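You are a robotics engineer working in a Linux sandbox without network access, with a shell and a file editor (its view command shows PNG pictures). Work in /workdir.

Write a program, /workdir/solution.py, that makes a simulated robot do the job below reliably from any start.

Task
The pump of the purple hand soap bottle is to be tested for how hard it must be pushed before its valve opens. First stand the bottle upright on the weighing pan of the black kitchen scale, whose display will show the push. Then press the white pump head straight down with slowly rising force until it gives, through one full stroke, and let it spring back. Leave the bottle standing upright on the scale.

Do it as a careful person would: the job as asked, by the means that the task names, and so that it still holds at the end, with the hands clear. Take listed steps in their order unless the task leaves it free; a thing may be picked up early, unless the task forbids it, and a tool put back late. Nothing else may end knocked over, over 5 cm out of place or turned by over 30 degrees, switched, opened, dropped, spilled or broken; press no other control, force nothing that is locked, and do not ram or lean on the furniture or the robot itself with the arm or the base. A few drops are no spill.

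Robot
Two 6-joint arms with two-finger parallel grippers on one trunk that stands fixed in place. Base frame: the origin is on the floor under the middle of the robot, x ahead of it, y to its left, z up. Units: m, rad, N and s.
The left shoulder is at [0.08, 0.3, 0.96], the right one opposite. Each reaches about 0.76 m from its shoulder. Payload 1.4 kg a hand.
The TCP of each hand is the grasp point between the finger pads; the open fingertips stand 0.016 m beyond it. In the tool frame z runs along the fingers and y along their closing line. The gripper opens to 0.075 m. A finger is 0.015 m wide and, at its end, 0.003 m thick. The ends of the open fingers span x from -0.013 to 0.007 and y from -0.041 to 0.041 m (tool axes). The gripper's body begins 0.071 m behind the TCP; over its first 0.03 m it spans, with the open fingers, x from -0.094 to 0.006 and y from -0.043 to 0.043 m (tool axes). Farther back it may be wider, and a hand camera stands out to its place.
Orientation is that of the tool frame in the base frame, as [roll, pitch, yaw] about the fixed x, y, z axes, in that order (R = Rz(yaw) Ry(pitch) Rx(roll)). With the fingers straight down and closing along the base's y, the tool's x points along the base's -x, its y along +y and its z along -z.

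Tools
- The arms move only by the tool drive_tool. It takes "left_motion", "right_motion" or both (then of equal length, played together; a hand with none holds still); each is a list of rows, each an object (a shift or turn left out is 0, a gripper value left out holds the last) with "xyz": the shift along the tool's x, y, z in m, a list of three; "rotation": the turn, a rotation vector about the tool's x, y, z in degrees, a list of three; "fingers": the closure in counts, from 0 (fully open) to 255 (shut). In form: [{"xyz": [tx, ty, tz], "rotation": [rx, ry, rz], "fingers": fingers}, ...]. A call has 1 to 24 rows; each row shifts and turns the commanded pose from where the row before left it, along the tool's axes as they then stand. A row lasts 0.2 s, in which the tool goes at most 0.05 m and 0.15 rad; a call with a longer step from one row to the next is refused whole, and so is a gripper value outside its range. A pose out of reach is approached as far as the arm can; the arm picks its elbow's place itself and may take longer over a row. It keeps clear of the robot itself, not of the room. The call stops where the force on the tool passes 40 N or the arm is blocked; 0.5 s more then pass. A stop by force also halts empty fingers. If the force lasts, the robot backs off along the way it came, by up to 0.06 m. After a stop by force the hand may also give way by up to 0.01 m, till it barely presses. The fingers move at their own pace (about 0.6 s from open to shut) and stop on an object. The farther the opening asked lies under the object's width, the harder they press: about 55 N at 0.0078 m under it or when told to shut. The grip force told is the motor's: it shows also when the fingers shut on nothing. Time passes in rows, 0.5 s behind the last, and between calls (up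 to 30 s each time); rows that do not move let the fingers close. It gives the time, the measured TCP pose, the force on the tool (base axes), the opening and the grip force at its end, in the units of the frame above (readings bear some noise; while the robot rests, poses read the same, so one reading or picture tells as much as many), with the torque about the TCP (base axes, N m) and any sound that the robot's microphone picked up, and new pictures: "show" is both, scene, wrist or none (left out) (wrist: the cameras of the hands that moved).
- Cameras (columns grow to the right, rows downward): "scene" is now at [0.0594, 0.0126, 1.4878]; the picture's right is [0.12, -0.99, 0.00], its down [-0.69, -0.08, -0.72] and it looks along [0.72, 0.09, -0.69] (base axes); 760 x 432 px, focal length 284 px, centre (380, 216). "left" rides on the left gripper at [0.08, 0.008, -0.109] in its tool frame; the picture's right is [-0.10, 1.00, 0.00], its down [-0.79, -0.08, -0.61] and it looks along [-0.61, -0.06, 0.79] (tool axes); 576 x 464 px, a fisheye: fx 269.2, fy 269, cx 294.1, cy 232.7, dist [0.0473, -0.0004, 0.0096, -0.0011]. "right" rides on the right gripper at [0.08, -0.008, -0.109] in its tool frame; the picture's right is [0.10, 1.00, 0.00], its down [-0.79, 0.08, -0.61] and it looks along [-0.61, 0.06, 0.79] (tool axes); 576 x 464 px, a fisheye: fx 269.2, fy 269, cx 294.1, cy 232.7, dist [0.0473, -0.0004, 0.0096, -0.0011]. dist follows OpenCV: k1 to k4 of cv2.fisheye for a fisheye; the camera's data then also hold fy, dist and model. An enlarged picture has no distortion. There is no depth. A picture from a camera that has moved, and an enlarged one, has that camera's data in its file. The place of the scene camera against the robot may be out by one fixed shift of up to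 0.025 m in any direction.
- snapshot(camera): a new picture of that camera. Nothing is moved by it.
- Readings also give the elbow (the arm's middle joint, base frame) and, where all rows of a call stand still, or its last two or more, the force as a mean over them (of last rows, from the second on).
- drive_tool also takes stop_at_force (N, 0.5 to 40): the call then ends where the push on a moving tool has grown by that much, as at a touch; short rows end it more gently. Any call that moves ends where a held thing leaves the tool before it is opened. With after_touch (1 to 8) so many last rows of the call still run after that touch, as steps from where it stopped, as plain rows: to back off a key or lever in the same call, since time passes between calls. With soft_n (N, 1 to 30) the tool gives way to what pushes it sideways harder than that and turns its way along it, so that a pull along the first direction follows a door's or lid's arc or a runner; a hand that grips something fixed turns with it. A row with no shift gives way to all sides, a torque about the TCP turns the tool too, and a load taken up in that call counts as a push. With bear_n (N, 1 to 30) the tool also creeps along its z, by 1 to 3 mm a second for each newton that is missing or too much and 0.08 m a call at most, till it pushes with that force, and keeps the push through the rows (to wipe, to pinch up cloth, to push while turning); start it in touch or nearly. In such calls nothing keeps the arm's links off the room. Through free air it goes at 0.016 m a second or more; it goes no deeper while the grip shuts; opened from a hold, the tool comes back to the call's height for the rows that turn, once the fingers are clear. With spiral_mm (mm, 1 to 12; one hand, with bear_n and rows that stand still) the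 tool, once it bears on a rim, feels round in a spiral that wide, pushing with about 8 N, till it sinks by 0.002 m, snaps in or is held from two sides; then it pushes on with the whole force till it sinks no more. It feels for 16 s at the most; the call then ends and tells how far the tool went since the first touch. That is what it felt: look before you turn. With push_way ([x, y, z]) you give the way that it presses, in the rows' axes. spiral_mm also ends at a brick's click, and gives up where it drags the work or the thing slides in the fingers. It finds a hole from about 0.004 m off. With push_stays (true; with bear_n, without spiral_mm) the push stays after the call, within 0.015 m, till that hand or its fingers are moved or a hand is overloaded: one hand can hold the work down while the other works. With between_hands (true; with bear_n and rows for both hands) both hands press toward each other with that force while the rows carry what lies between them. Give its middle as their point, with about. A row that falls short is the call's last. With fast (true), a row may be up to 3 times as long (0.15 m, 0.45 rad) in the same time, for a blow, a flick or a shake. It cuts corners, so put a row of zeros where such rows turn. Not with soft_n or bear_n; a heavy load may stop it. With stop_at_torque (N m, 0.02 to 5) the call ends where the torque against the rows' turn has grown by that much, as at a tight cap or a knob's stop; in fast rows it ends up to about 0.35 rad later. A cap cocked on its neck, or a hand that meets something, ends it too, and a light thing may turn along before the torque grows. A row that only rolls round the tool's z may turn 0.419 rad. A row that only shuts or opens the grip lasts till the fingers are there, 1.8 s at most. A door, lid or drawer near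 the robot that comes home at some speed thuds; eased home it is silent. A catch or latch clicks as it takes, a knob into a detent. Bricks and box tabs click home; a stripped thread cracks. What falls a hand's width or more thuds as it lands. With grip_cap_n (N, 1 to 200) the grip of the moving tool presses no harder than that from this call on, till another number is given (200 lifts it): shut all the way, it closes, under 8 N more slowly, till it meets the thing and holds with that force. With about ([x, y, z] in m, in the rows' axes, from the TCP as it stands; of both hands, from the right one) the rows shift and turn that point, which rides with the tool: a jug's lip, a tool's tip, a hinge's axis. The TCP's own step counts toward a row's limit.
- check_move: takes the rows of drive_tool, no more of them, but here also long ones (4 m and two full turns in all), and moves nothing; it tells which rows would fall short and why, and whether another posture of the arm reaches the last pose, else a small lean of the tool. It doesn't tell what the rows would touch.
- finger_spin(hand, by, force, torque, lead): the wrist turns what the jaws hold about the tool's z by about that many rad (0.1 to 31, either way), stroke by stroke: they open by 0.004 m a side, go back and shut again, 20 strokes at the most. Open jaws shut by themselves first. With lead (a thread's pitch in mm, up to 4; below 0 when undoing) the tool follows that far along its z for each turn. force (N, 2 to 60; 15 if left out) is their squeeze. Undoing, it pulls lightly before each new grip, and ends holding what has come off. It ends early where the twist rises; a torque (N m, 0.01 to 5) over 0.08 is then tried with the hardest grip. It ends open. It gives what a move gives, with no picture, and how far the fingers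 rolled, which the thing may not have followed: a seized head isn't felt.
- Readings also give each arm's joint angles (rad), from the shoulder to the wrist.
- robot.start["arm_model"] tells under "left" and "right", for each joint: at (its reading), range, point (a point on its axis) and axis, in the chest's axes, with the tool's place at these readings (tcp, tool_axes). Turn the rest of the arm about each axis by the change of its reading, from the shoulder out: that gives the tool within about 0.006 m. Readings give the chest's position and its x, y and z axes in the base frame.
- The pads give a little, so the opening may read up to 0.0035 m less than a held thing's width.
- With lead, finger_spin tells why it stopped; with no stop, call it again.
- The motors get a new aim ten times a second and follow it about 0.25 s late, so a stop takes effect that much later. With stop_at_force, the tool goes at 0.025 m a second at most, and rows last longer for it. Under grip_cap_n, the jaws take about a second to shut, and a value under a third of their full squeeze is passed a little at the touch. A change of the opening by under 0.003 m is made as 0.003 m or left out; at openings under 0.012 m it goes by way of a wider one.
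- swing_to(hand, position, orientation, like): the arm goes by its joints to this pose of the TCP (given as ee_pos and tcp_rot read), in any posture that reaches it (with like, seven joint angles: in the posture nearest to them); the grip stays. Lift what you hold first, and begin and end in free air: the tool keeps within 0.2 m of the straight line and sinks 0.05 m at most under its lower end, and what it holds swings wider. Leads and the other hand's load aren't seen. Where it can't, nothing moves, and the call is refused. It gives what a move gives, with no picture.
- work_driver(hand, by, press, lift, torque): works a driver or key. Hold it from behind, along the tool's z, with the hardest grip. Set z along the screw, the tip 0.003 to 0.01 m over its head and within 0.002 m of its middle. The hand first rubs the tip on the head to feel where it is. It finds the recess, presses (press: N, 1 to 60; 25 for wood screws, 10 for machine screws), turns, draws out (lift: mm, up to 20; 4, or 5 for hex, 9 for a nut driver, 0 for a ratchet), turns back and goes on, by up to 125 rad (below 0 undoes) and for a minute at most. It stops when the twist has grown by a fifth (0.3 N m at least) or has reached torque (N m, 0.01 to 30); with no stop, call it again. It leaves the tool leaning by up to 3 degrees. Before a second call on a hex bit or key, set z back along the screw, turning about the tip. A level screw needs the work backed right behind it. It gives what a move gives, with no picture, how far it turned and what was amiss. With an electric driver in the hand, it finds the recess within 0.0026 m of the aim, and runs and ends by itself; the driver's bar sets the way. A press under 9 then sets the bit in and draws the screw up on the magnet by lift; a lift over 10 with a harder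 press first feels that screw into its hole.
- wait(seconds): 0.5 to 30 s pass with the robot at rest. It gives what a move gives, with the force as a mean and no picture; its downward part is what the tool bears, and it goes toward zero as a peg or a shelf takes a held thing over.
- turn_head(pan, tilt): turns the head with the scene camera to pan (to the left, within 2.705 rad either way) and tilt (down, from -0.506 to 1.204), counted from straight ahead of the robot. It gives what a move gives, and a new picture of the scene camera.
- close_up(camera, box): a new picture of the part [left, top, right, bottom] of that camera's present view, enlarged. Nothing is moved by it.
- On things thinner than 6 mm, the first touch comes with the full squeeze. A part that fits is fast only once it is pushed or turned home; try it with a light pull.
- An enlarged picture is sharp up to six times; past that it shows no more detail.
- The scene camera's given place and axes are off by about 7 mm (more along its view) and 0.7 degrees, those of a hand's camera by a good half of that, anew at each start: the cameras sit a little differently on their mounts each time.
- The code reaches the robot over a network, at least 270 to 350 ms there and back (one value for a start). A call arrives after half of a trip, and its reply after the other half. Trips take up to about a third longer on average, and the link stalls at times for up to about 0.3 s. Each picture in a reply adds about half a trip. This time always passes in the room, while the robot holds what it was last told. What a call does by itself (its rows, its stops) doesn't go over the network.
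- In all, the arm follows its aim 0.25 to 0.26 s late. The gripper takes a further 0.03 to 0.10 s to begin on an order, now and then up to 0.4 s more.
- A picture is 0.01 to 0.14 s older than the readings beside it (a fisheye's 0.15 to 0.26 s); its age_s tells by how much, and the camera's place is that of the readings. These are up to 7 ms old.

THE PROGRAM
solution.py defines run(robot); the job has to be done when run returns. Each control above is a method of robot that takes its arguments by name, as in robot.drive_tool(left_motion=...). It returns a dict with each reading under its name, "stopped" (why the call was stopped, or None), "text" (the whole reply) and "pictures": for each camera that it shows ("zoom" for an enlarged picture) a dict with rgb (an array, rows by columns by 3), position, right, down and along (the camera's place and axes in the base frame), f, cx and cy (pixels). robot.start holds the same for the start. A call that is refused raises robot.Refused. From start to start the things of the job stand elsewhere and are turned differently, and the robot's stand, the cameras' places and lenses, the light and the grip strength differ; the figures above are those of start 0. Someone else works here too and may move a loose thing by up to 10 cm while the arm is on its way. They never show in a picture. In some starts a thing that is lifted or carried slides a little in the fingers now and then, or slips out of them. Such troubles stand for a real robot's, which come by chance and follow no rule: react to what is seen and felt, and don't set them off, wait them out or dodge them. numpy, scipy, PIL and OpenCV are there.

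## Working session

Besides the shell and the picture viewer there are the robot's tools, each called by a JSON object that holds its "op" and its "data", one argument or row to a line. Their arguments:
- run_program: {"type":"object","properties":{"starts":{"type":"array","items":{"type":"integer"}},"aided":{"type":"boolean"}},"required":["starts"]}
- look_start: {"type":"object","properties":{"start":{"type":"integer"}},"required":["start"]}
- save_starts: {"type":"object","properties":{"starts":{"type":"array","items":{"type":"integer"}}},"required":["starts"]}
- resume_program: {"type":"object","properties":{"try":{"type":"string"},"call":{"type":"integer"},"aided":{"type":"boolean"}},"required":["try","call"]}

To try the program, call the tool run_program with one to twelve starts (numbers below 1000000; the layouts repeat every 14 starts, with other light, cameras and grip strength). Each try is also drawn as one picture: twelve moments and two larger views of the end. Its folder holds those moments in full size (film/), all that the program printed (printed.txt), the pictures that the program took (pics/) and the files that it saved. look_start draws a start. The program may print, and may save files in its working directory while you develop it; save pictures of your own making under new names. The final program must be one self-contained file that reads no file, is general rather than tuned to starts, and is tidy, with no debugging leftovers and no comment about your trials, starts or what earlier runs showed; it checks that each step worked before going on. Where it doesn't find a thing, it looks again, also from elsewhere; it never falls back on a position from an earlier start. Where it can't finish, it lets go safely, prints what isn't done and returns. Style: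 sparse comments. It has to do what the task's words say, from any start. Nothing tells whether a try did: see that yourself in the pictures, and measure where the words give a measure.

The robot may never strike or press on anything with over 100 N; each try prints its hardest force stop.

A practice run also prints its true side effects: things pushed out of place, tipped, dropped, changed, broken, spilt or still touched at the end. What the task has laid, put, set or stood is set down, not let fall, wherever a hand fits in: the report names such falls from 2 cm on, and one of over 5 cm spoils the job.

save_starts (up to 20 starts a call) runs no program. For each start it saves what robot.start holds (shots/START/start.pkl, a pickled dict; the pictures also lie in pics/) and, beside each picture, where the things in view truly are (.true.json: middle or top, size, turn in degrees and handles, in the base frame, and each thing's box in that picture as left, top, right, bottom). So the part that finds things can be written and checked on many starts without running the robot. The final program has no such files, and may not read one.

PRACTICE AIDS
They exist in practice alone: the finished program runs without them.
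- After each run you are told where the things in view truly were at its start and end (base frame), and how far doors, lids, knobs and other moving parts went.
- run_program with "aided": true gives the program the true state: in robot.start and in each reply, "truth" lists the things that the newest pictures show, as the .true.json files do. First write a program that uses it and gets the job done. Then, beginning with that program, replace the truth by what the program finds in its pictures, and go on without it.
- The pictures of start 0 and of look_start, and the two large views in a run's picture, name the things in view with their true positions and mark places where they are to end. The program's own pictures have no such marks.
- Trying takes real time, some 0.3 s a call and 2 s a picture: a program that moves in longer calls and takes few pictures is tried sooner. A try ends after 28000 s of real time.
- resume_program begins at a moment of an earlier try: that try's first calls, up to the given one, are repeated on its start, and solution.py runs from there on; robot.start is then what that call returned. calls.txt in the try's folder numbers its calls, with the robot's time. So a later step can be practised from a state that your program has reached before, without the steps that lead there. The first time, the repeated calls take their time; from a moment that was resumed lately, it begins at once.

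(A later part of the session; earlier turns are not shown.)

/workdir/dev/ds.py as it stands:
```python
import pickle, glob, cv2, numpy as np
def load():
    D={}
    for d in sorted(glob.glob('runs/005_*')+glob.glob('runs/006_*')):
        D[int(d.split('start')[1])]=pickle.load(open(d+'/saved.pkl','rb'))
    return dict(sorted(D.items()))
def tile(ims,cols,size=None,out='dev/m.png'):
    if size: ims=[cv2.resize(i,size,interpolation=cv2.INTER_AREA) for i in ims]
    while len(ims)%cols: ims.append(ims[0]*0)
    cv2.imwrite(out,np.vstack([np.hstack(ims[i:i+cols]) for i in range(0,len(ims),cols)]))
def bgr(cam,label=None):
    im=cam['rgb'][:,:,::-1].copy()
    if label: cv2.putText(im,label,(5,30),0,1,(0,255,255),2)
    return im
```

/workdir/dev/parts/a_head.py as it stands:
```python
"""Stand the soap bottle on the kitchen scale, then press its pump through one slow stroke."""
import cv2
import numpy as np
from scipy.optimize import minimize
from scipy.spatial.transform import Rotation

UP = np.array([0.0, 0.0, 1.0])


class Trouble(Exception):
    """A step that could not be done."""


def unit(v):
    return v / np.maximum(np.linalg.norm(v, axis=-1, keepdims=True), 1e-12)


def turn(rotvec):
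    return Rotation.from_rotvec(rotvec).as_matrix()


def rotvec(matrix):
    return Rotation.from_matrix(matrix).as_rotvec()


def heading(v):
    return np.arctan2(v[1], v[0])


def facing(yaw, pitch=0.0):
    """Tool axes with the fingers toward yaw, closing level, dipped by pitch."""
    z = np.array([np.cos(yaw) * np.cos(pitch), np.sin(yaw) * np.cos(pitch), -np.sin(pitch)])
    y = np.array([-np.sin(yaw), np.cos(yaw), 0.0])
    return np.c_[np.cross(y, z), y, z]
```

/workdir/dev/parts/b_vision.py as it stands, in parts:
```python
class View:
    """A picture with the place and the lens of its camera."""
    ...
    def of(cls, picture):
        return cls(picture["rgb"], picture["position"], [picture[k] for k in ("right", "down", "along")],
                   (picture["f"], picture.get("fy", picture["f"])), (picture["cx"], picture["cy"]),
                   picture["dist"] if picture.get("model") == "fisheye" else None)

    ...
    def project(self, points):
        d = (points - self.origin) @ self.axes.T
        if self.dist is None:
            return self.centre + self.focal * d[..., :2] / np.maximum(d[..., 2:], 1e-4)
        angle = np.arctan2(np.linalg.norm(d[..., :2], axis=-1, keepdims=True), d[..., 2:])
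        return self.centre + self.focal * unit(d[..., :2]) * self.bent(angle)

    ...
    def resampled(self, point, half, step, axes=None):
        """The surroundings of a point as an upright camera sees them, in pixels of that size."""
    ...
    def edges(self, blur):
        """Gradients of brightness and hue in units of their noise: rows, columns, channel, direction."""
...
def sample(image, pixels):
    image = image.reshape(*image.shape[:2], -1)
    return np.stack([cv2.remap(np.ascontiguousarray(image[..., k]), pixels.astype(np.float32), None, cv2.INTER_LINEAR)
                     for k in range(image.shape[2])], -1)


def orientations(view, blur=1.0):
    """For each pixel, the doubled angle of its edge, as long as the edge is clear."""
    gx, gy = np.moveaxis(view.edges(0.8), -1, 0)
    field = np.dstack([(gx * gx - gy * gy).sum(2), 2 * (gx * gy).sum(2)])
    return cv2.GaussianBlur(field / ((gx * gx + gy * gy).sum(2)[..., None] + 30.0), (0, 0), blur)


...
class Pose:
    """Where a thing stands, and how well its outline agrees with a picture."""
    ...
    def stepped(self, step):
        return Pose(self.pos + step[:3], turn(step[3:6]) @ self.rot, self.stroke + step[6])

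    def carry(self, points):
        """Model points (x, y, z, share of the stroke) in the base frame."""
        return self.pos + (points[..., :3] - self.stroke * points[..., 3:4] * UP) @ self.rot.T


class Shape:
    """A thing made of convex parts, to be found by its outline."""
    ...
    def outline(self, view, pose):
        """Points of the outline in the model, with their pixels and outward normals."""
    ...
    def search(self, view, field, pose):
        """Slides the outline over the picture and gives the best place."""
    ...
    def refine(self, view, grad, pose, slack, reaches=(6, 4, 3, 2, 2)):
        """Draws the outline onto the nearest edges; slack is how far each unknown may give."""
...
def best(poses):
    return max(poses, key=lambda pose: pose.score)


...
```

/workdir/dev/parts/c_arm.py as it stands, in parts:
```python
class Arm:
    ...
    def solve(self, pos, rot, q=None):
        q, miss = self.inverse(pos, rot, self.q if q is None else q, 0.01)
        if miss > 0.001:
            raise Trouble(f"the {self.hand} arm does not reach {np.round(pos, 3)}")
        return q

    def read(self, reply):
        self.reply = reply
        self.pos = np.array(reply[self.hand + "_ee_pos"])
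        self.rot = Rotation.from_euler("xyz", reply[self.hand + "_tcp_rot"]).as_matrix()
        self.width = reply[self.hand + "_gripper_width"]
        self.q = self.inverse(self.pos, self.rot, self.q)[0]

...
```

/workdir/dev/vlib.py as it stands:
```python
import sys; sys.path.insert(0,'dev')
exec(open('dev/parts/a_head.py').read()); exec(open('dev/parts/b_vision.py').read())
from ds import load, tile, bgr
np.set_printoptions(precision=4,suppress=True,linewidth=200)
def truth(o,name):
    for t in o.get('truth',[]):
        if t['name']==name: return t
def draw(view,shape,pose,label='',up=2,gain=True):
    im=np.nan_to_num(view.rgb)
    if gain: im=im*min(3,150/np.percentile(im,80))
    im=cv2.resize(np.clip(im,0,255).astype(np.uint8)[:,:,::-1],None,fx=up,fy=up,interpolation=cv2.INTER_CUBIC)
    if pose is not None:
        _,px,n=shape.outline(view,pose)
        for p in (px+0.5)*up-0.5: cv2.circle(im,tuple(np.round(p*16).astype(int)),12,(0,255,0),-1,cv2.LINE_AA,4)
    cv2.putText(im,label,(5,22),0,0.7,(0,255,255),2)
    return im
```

View /workdir/start0/pics/000_scene.png

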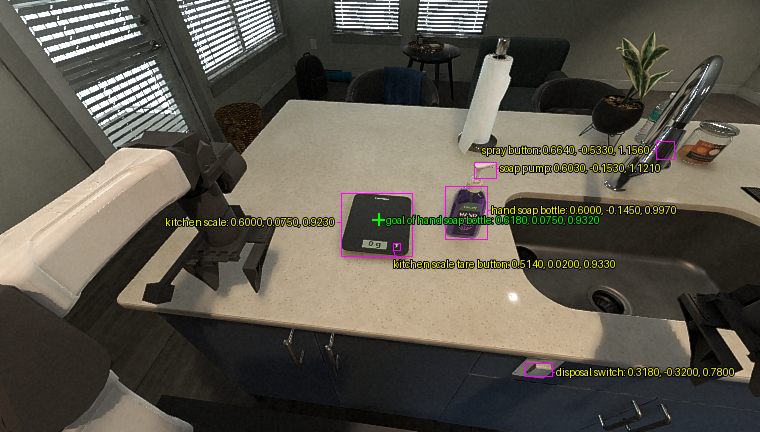

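```bash
cd /workdir; cat > dev/w1.py <<'E'
exec(open('dev/vlib.py').read())
D=load()
tile([bgr(d['scene']['pictures']['scene'],str(s)) for s,d in list(D.items())[:12]],3,size=(640,364))
tile([bgr(d['bottle']['pictures']['zoom'],str(s))[:,164:596] for s,d in D.items()],5,size=(380,380),out='dev/m2.png')
d=D[3]
print(d['scene']['truth'])
z=d['bottle']['pictures']['zoom']; print(z['rgb'].shape,z['f'],z['cx'],z['cy'])
E
python3 dev/w1.py
```

```text
[{'name': 'hand soap bottle', 'centre': [0.6, 0.13, 0.997], 'size': [0.084, 0.049, 0.166], 'yaw': -90.0, 'tilt': 0, 'foot_top_z': [0.914, 1.08]}, {'name': 'kitchen scale pan', 'top': [0.618, 0.35, 0.932], 'size': [0.146, 0.14], 'yaw': -90.0}, {'name': 'soap pump', 'centre': [0.603, 0.122, 1.121], 'handles': [[0.6, 0.13, 1.128]], 'moves': 'slides', 'axis': [0.0, 0.0, -1.0], 'now': -0.0, 'shut_open': [0.0, 0.013]}, {'name': 'kitchen scale tare button', 'centre': [0.514, 0.295, 0.933], 'handles': [[0.514, 0.295, 0.935]], 'moves': 'slides', 'axis': [0.0, 0.0, -1.0], 'now': -0.0, 'shut_open': [0.0, 0.002]}, {'name': 'disposal switch', 'centre': [0.318, -0.32, 0.78], 'handles': [[0.313, -0.32, 0.799]], 'moves': 'turns', 'axis': [0.0, 1.0, 0.0], 'pivot': [0.321, -0.32, 0.78], 'now': -6.0, 'shut_open': [-6.0, 6.0]}, {'name': 'spray button', 'centre': [0.664, -0.533, 1.156], 'handles': [[0.66, -0.531, 1.157]], 'moves': 'slides', 'axis': [0.81, -0.49, -0.33], 'now': -0.0, 'shut_open': [0.0, 0.003]}, {'name': 'kitchen scale', 'centre': [0.6, 0.35, 0.923], 'size': [0.17, 0.22, 0.018], 'yaw': -90.0, 'tilt': 0, 'foot_top_z': [0.914, 0.932]}, {'name': 'spray head', 'centre': [0.683, -0.544, 1.15], 'handles': [[0.682, -0.544, 1.149]], 'moves': 'slides', 'axis': [-0.28, 0.17, -0.94], 'now': -0.0, 'shut_open': [0.0, 0.07]}, {'name': 'soap pump collar',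 'centre': [0.6, 0.13, 1.009], 'size': [0.035, 0.035, 0.17], 'yaw': -90.0, 'tilt': 0, 'foot_top_z': [0.924, 1.094]}]
(432, 760, 3) 1248.1 611.7 341.7
```

View /workdir/dev/m.png

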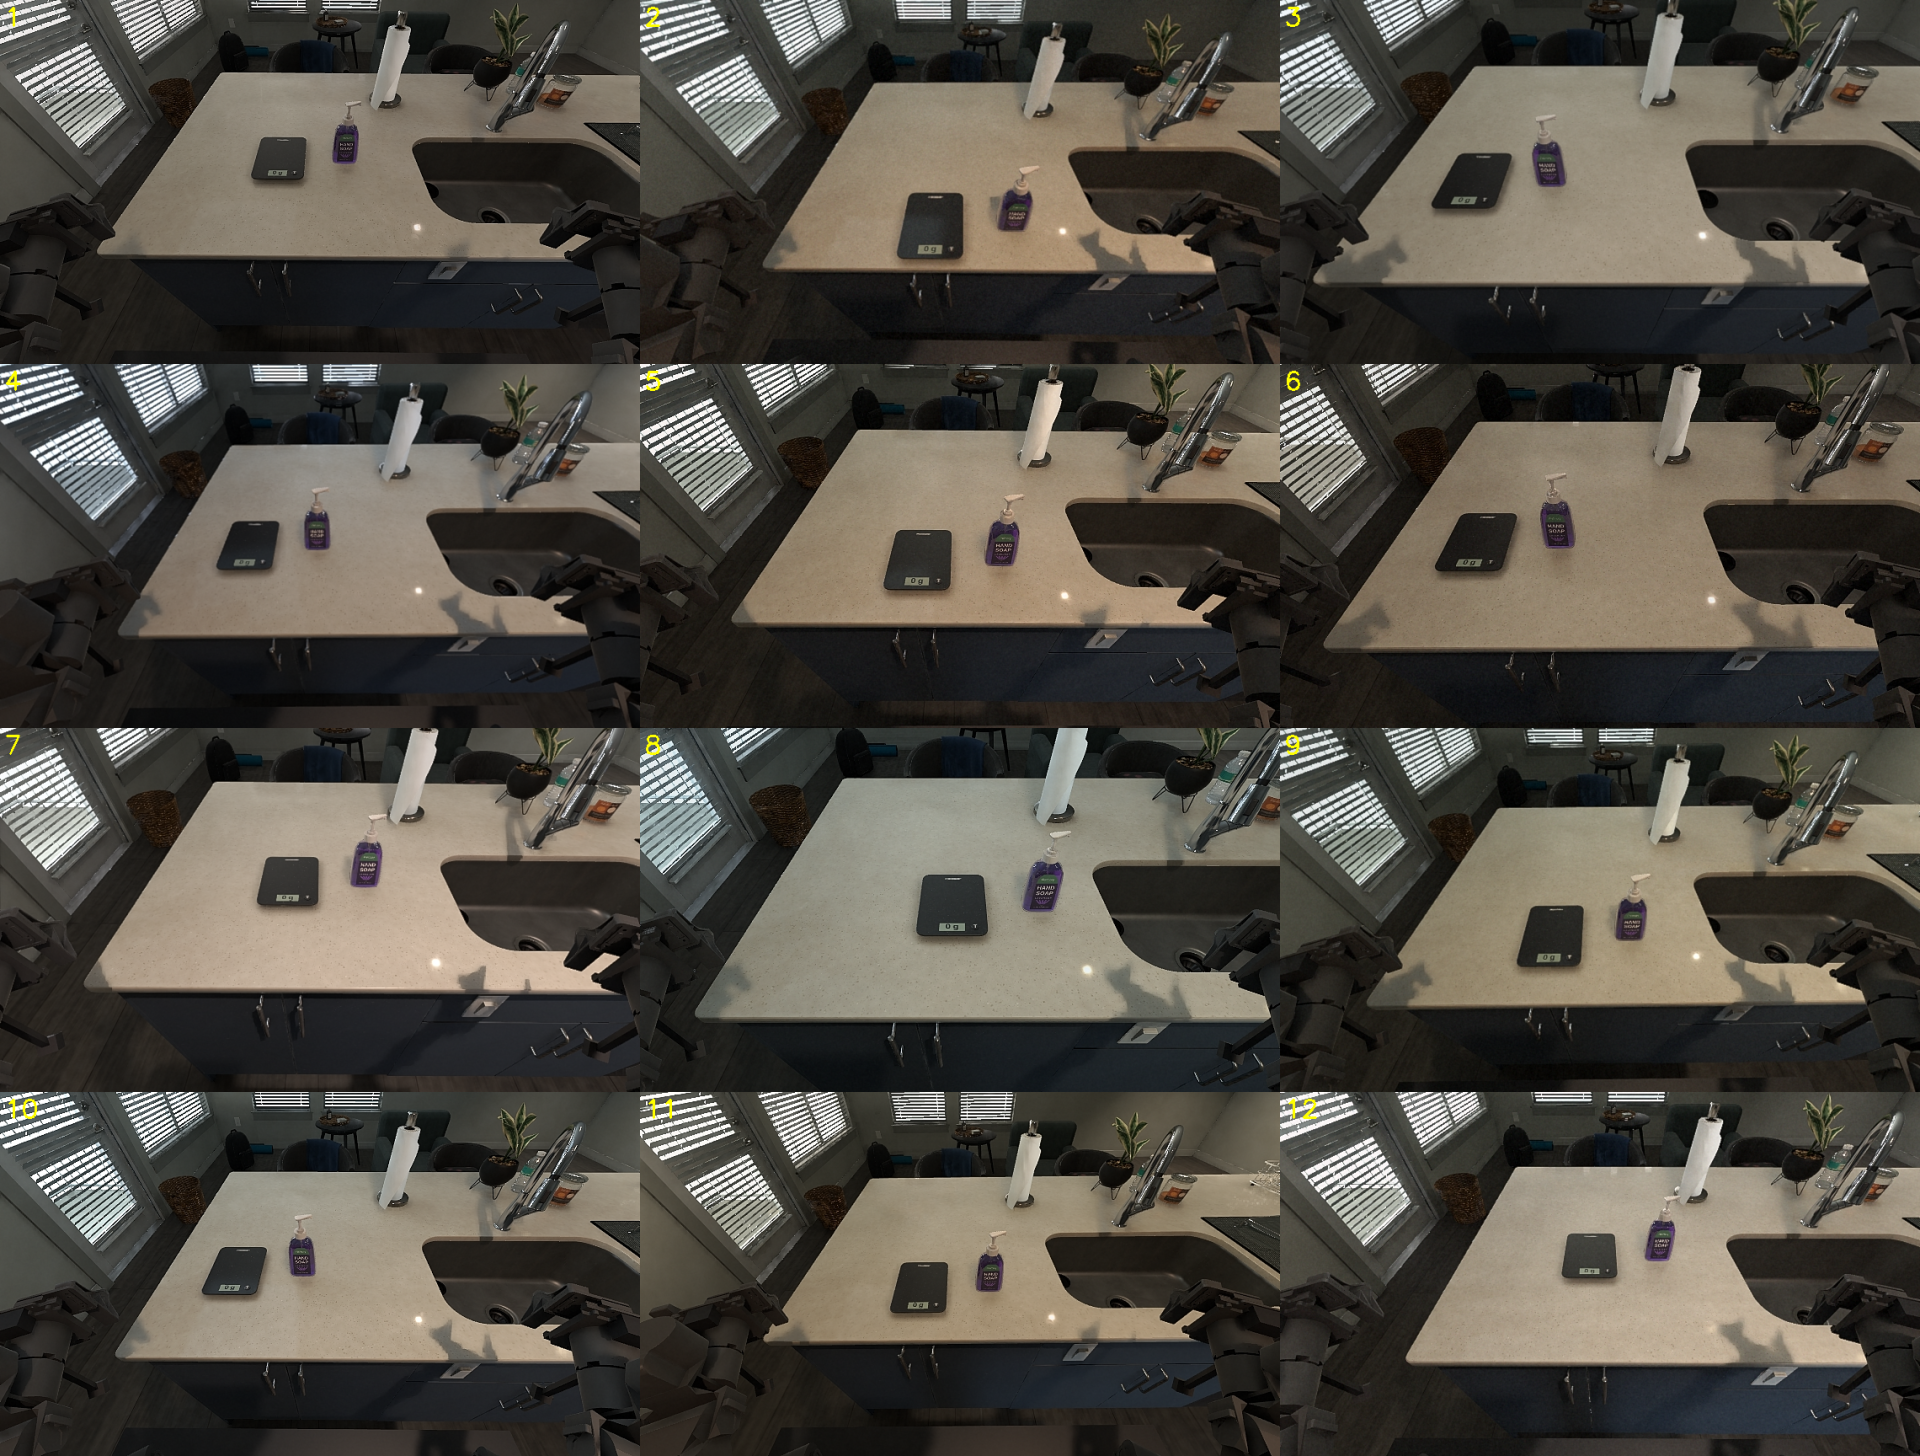

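View /workdir/dev/m2.png

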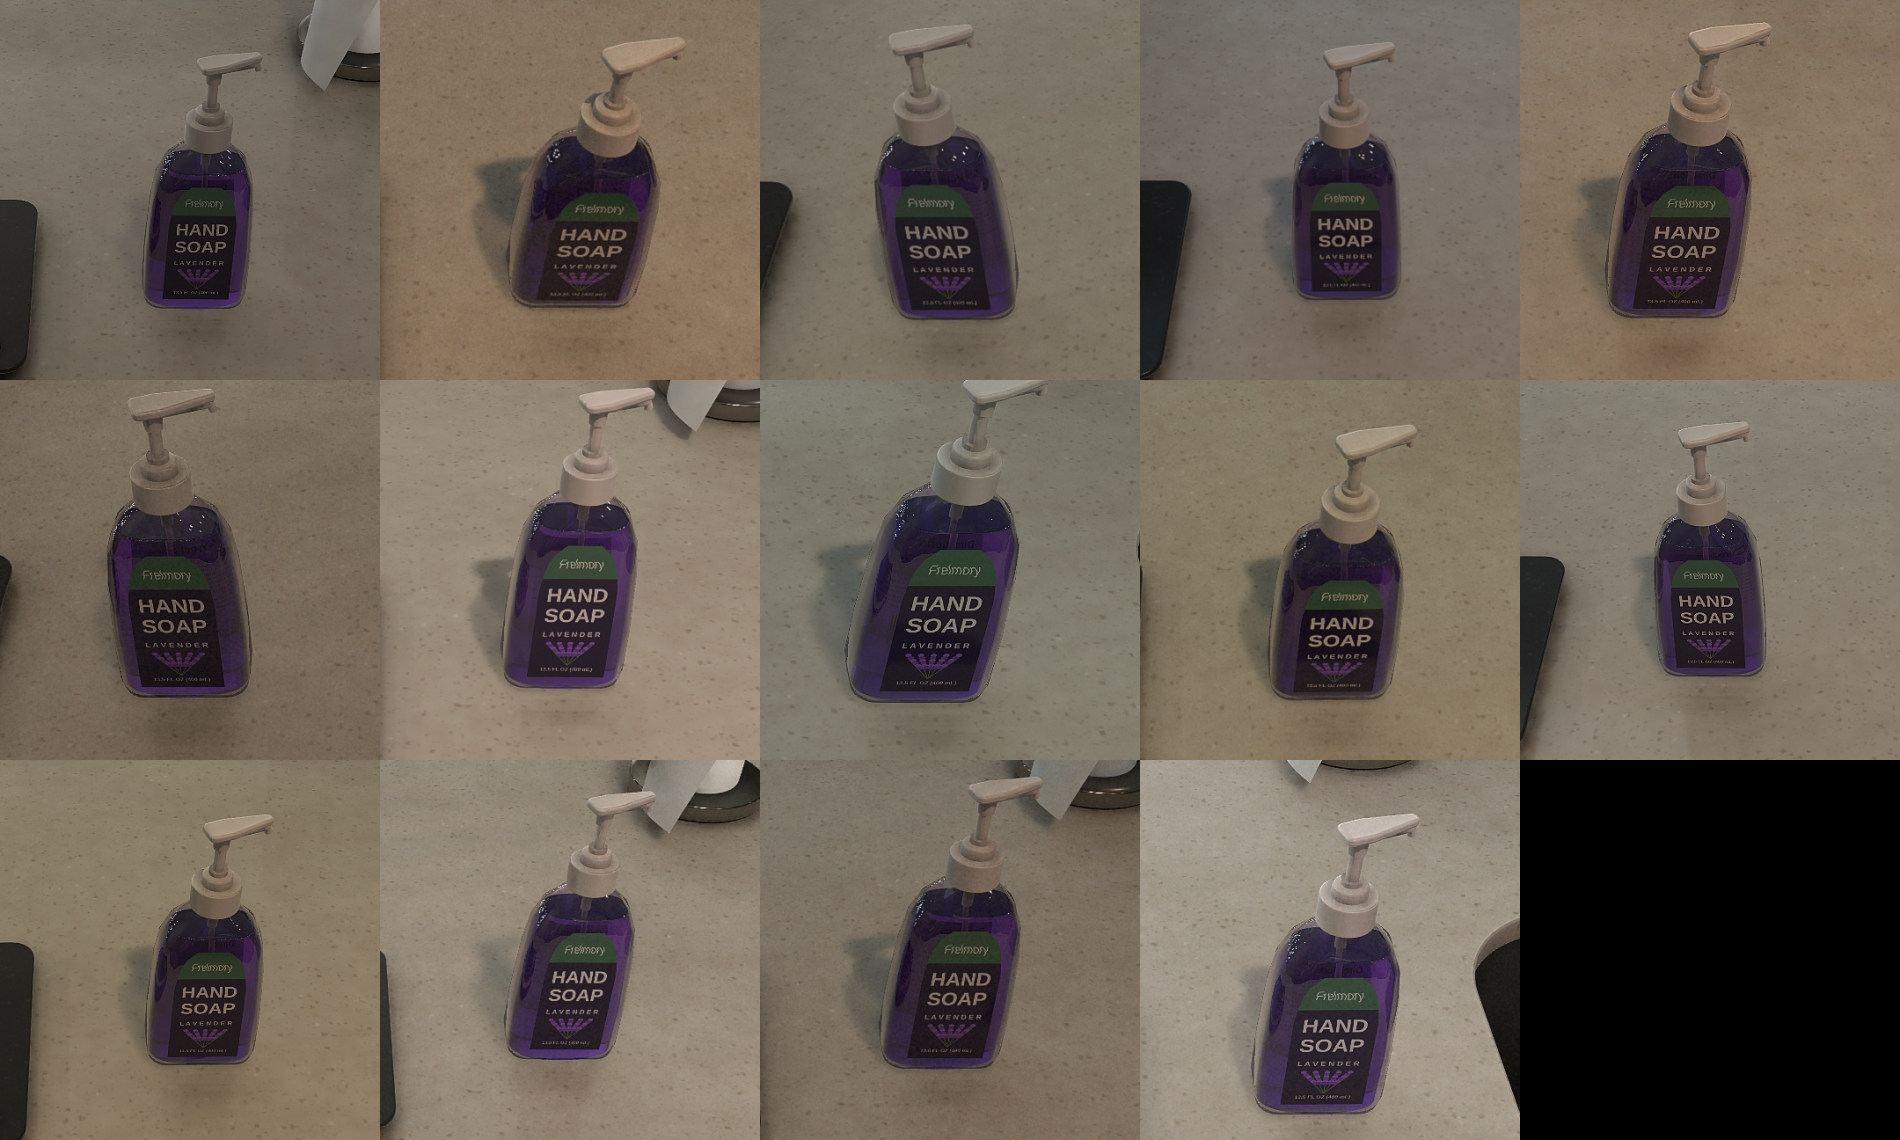

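```bash
cd /workdir; cat > dev/parts/b_scene.py <<'E'
def slab(length, width, corner, heights):
    """Rounded rectangles about the z axis."""
    angles = (np.arange(24) + 0.5) * np.pi / 12
    ways = np.c_[np.cos(angles), np.sin(angles)]
    ring = np.sign(ways) * [length / 2 - corner, width / 2 - corner] + corner * ways
    return np.concatenate([np.c_[ring, np.full(len(ring), z)] for z in heights])


SCALE_HEIGHT = 0.018
# The scale about the middle of its pan, with the display toward -x.
SCALE = Shape([slab(0.22, 0.17, 0.02, (-0.014, -0.002)) - [0.018, 0, 0]], spacing=0.003)
DISPLAY = slab(0.02, 0.05, 0.002, (0.0,)) - [0.103, 0, 0]
FROM_ABOVE = np.array([[0.0, -1, 0], [-1, 0, 0], [0, 0, -1]])


def brightness(view, points):
    return np.median(sample(view.rgb.astype(np.float32), view.project(points)[None])[0].sum(1))


def search_scale(view, middle, half, yaws, ranges):
    """The scale's best place within half of a point."""
    top = view.resampled(middle, half + 0.15, 0.004, FROM_ABOVE)
    field = orientations(top)
    pose = best(SCALE.search(top, field, Pose(view.origin + (middle - view.origin) * share, turn(UP * yaw)))
                for yaw in yaws for share in ranges)
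    top = view.resampled(pose.pos, 0.2, 0.002, FROM_ABOVE)
    return SCALE.refine(top, top.edges(1.0), pose, np.array([0.02, 0.02, 0.02, 1e-6, 1e-6, 0.1, 1e-6]), (4, 3, 2, 2))
E
cat > dev/w2.py <<'E'
exec(open('dev/vlib.py').read()); exec(open('dev/parts/b_scene.py').read())
import time
D=load(); ims=[]
for s,d in D.items():
    v=View.of(d['scene']['pictures']['scene']); t=time.time()
    p=search_scale(v,np.array([0.6,0,0.93]),0.6,np.arange(-1.57,1.57,0.08),(0.95,1,1.05))
    T=truth(d['scene'],'kitchen scale pan')['top']
    print(s,((p.pos-T)*1000).round(1),round(np.degrees(heading(p.rot[:,0])),1),round(p.score,2),round(time.time()-t,2),brightness(v,p.pos+DISPLAY@p.rot.T),brightness(v,p.pos+(DISPLAY*[-1,1,1]-[0.036,0,0])@p.rot.T))
    z=View.of(d['scale']['pictures']['zoom']); top=z.resampled(p.pos-[0.018,0,0],0.15,0.001,FROM_ABOVE)
    q=SCALE.refine(top,top.edges(1.0),p,np.array([0.02,0.02,0.02,1e-6,1e-6,0.1,1e-6]),(4,3,2,2)); print('    zoom',((q.pos-p.pos)*1000).round(1),round(q.score,2))
    ims.append(draw(top,SCALE,q,str(s)))
tile(ims[:6],3)
E
python3 dev/w2.py
```

```text
1 [13.4 -0.8  4. ] -0.2 0.78 1.68 220.9707 168.52441
    zoom [-8.6 -2.6  5.9] 0.78
2 [ 19.5 -12.   -8.1] -0.6 0.85 1.68 339.61914 122.32031
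    zoom [-5.  -1.7  5.1] 0.71
3 [26.8 25.4 -7. ] 0.2 0.87 1.75 205.5874 116.69531
    zoom [-1.4 -1.6  1.6] 0.82
4 [14.8  0.6  3.2] 0.4 0.9 1.63 228.25 102.80664
    zoom [-4.4 -2.7  4.4] 0.78
5 [ 9.1 21.6  9.8] -0.1 0.78 1.61 290.78516 139.9336
    zoom [-5.3 -1.4  3.9] 0.63
6 [27.7 23.6  0.1] 0.5 0.87 1.62 185.8877 87.916016
    zoom [ 3.3  1.5 -3.8] 0.8
7 [19.8  0.7 14.1] -0.0 0.83 1.59 368.67383 171.31836
    zoom [-7.9 -2.   4.8] 0.8
8 [26.1  3.   3.9] 0.0 0.84 1.6 263.44482 146.66602
    zoom [-8.8 -0.7  6. ] 0.91
9 [-5.2 -0.1 10.4] 0.7 0.91 1.58 268.5747 117.81641
    zoom [-0.5 -1.3  0.6] 0.75
10 [25.2 12.9  0.7] -0.1 0.9 1.6 278.8208 135.00293
    zoom [ 3.5  0.9 -3.5] 0.79
11 [ 21.7  -8.6 -13.5] -0.2 0.72 1.61 300.92627 130.70312
    zoom [-9.9 -3.1  7.6] 0.78
12 [25.2 -4.3  3.6] 0.2 0.59 1.61 413.2837 194.02197
    zoom [-8.8 -1.7  5.8] 0.75
13 [36.6 -6.6 -4.3] 0.0 0.66 1.6 270.7295 121.43652
    zoom [ 4.3  1.7 -4.1] 0.66
14 [-4.8  0.4 -9.7] -0.0 0.73 1.62 325.4004 185.17578
    zoom [-8.6 -1.9  6.1] 0.66
```

View /workdir/dev/m.png

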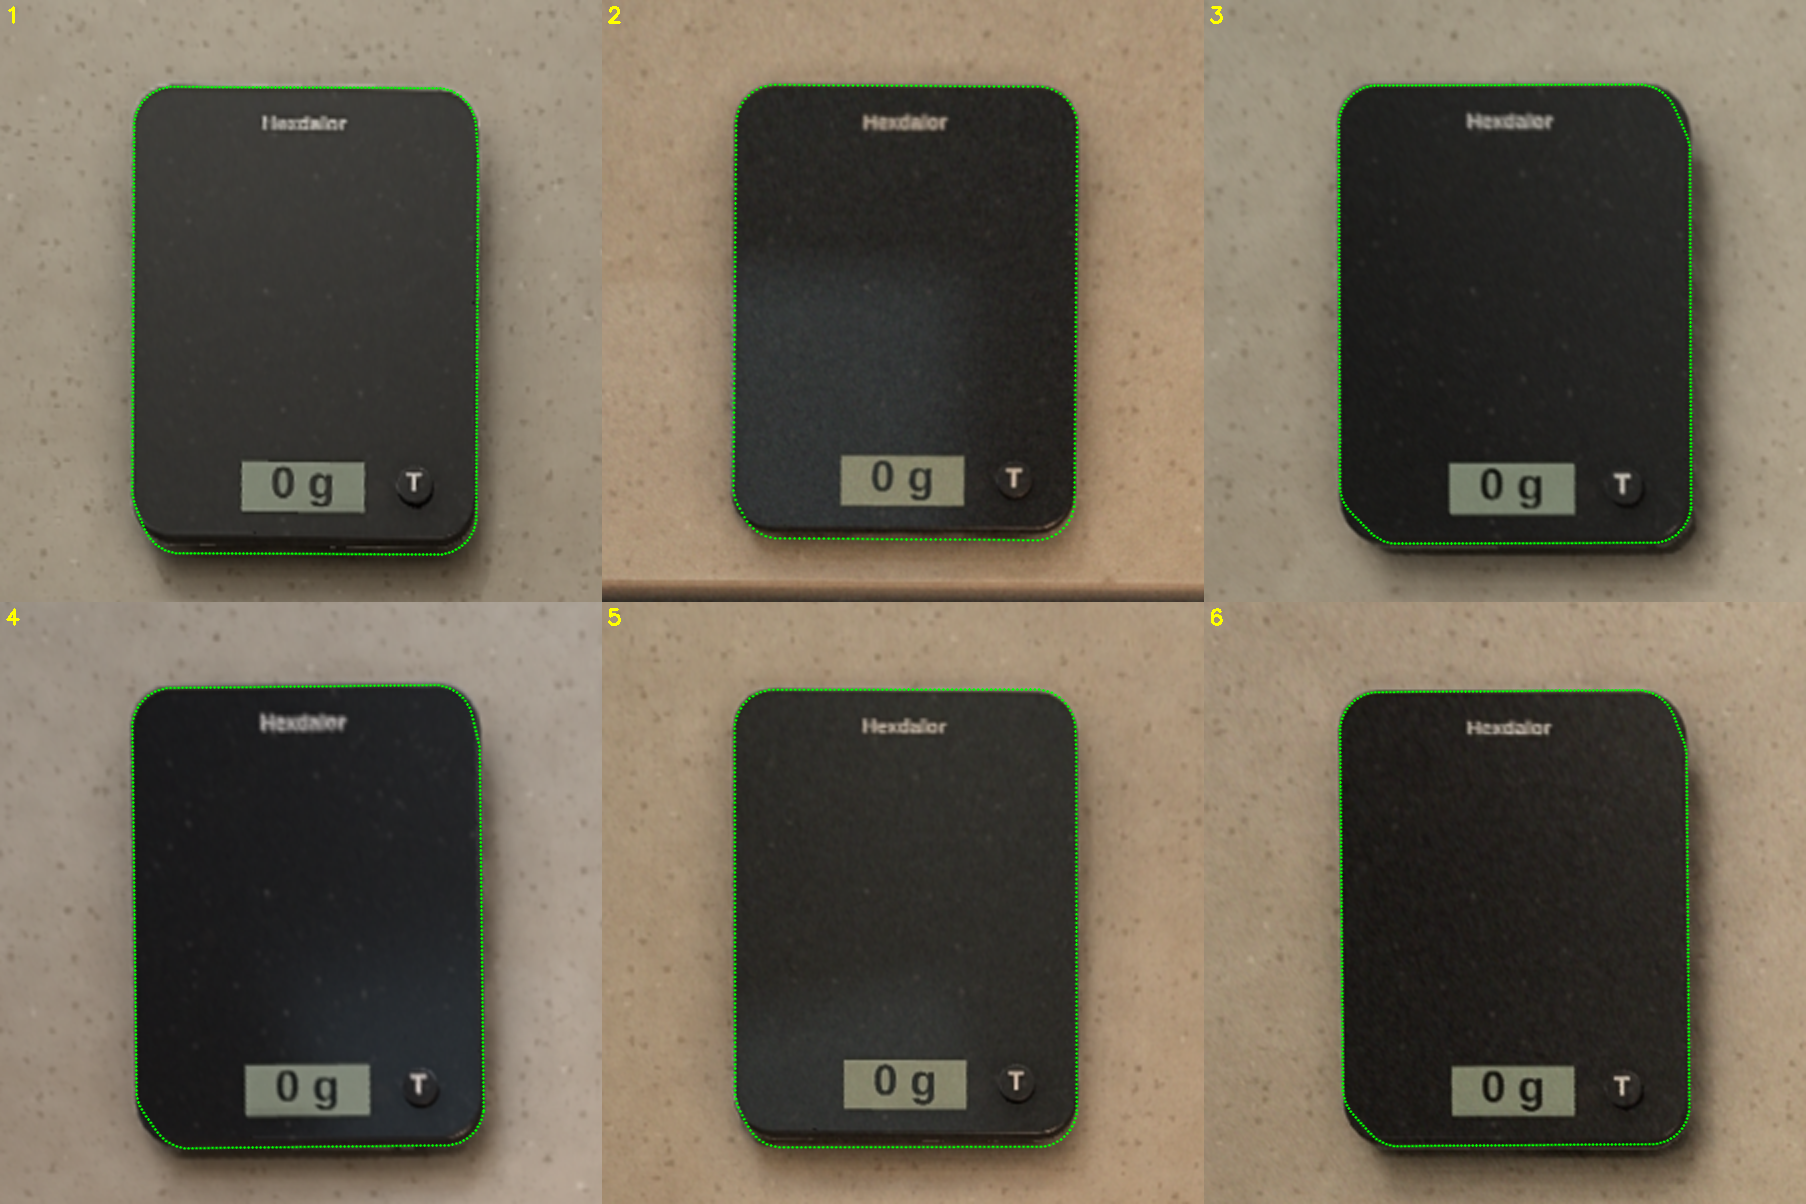

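```bash
cd /workdir; cat > dev/cal.py <<'E'
def calib(make,P,keys,items,slack,iters=10,spacing=0.002,reach0=5,reg=0.3):
    """items: [view,grad,pose]; make(P)->list of parts (m); P in mm"""
    def build():
        n=make(P); sh=Shape(n,spacing=spacing)
        for k in keys:
            Q=dict(P); Q[k]+=0.01
            sh.parts=[np.c_[a,(c-a[:,:3])/0.01] for a,c in zip(sh.parts,make(Q))]
        return sh
    first=[i[2] for i in items]; tot=[np.zeros(7) for _ in items]
    for it in range(iters):
        H=np.zeros((len(keys),)*2); g=np.zeros(len(keys)); sc=[]; st_=[]; sh=build()
        for n,(view,grad,pose) in enumerate(items):
            reach=reach0 if it<iters//2 else 2.5
            points,pixels,normals=sh.outline(view,pose)
            offsets=np.arange(-reach-1,reach+1.01,0.25)
            lines=pixels[:,None]+offsets[:,None]*normals[:,None]
            across=sample(grad,lines).reshape(len(points),-1,3,2)@normals[:,None,:,None]
            st=np.linalg.norm(across[...,0],axis=-1)
            peaks=(st>=np.roll(st,1,1))&(st>np.roll(st,-1,1)); peaks[:,[0,-1]]=False
            b=(peaks*np.sqrt(st)*np.exp(-(offsets/reach)**2)).argmax(1)
            power=(peaks*st)[np.arange(len(b)),b]**2; miss,clear=offsets[b],power/(power+16)
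            J=np.array([((view.project(pose.stepped(1e-5*e).carry(points))-pixels)*normals).sum(1)/1e-5 for e in np.eye(7)]).T
            K=np.array([((view.project(pose.carry(points)+0.01*points[:,4+3*i:7+3*i]@pose.rot.T)-pixels)*normals).sum(1)/0.01 for i in range(len(keys))]).T
            w=0.3*clear/(1+(miss/(0.3*reach))**2); sc.append((clear*np.exp(-miss**2)).mean())
            A=np.linalg.inv(J.T@(w[:,None]*J)+np.diag(slack**-2.)); B=J.T@(w[:,None]*K); a=J.T@(w*miss)-tot[n]/slack**2
            H+=K.T@(w[:,None]*K)-B.T@A@B; g+=K.T@(w*miss)-B.T@A@a; st_.append((A,B,a))
        dk=np.linalg.solve(H+reg*np.eye(len(keys)),g)
        for n,(A,B,a) in enumerate(st_):
            step=A@(a-B@dk); tot[n]+=step; items[n][2]=items[n][2].stepped(step)
        for k,d in zip(keys,dk): P[k]+=d
        print(it,round(np.mean(sc),3),{k:round(float(P[k]),1) for k in keys})
    return build()
E
cat > dev/w3.py <<'E'
exec(open('dev/vlib.py').read()); exec(open('dev/parts/b_scene.py').read()); exec(open('dev/cal.py').read())
import pickle
D=load(); items=[]
for s,d in D.items():
    v=View.of(d['scene']['pictures']['scene']); T=np.array(truth(d['scene'],'kitchen scale pan')['top'])
    p=search_scale(v,T,0.06,[0],(0.98,1,1.02))
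    z=View.of(d['scale']['pictures']['zoom']); top=z.resampled(p.pos-[0.018,0,0],0.15,0.001,FROM_ABOVE)
    items.append([top,top.edges(1.0),p])
def make(P):
    p={k:v/1000 for k,v in P.items()}
    return [slab(0.22,0.17,p['r'],(p['z0'],0))-[0.018,0,0],slab(0.22-2*p['i'],0.17-2*p['i'],p['r2'],(p['z1'],-0.006))-[0.018,0,0]]
P=dict(r=20,z0=-5,i=3,r2=18,z1=-16)
sh=calib(make,P,list(P),items,np.array([0.03,0.03,0.03,0.01,0.01,0.1,1e-6]),iters=14,spacing=0.003)
print(np.array([(i[2].pos-truth(d['scene'],'kitchen scale pan')['top'])*1000 for i,d in zip(items,D.values())]).round(1).T)
pickle.dump({s:(i[2].pos,i[2].rot) for s,i in zip(D,items)},open('dev/scales.pkl','wb'))
tile([draw(i[0],sh,i[2]) for i in items[:6]],3)
E
python3 dev/w3.py
```

```text
0 0.211 {'r': 21.4, 'z0': -3.6, 'i': 2.8, 'r2': 19.7, 'z1': -9.0}
1 0.785 {'r': 20.5, 'z0': -2.7, 'i': 3.4, 'r2': 18.3, 'z1': -7.5}
2 0.875 {'r': 20.2, 'z0': -2.1, 'i': 4.0, 'r2': 17.9, 'z1': -7.7}
3 0.887 {'r': 20.1, 'z0': -2.0, 'i': 4.3, 'r2': 17.5, 'z1': -8.0}
4 0.889 {'r': 20.1, 'z0': -2.0, 'i': 4.5, 'r2': 17.4, 'z1': -8.2}
5 0.891 {'r': 20.1, 'z0': -2.0, 'i': 5.0, 'r2': 17.3, 'z1': -8.7}
6 0.891 {'r': 20.1, 'z0': -2.1, 'i': 5.4, 'r2': 17.3, 'z1': -9.2}
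7 0.885 {'r': 20.1, 'z0': -2.2, 'i': 5.3, 'r2': 17.2, 'z1': -9.3}
8 0.893 {'r': 20.2, 'z0': -2.1, 'i': 5.5, 'r2': 16.7, 'z1': -9.5}
9 0.896 {'r': 20.2, 'z0': -2.1, 'i': 5.5, 'r2': 16.1, 'z1': -9.5}
10 0.897 {'r': 20.2, 'z0': -2.1, 'i': 5.5, 'r2': 15.8, 'z1': -9.4}
11 0.899 {'r': 20.2, 'z0': -2.1, 'i': 5.5, 'r2': 15.6, 'z1': -9.4}
12 0.898 {'r': 20.2, 'z0': -2.1, 'i': 5.5, 'r2': 15.5, 'z1': -9.4}
13 0.899 {'r': 20.2, 'z0': -2.1, 'i': 5.5, 'r2': 15.4, 'z1': -9.4}
[[ -0.8  13.9   5.5  -0.6   1.2  13.7  10.5  14.1 -11.4  17.7   7.5  13.1  18.6 -16.2]
 [ -4.7 -14.1  10.8  -7.2  19.2  15.   -1.6   1.8  -3.2   7.7 -12.8  -6.3  -8.   -1.3]
 [ 10.9  -3.5   8.6  14.5  14.4   7.2  17.    9.1  14.2   3.9  -3.7  10.2   5.3  -3.7]]
```

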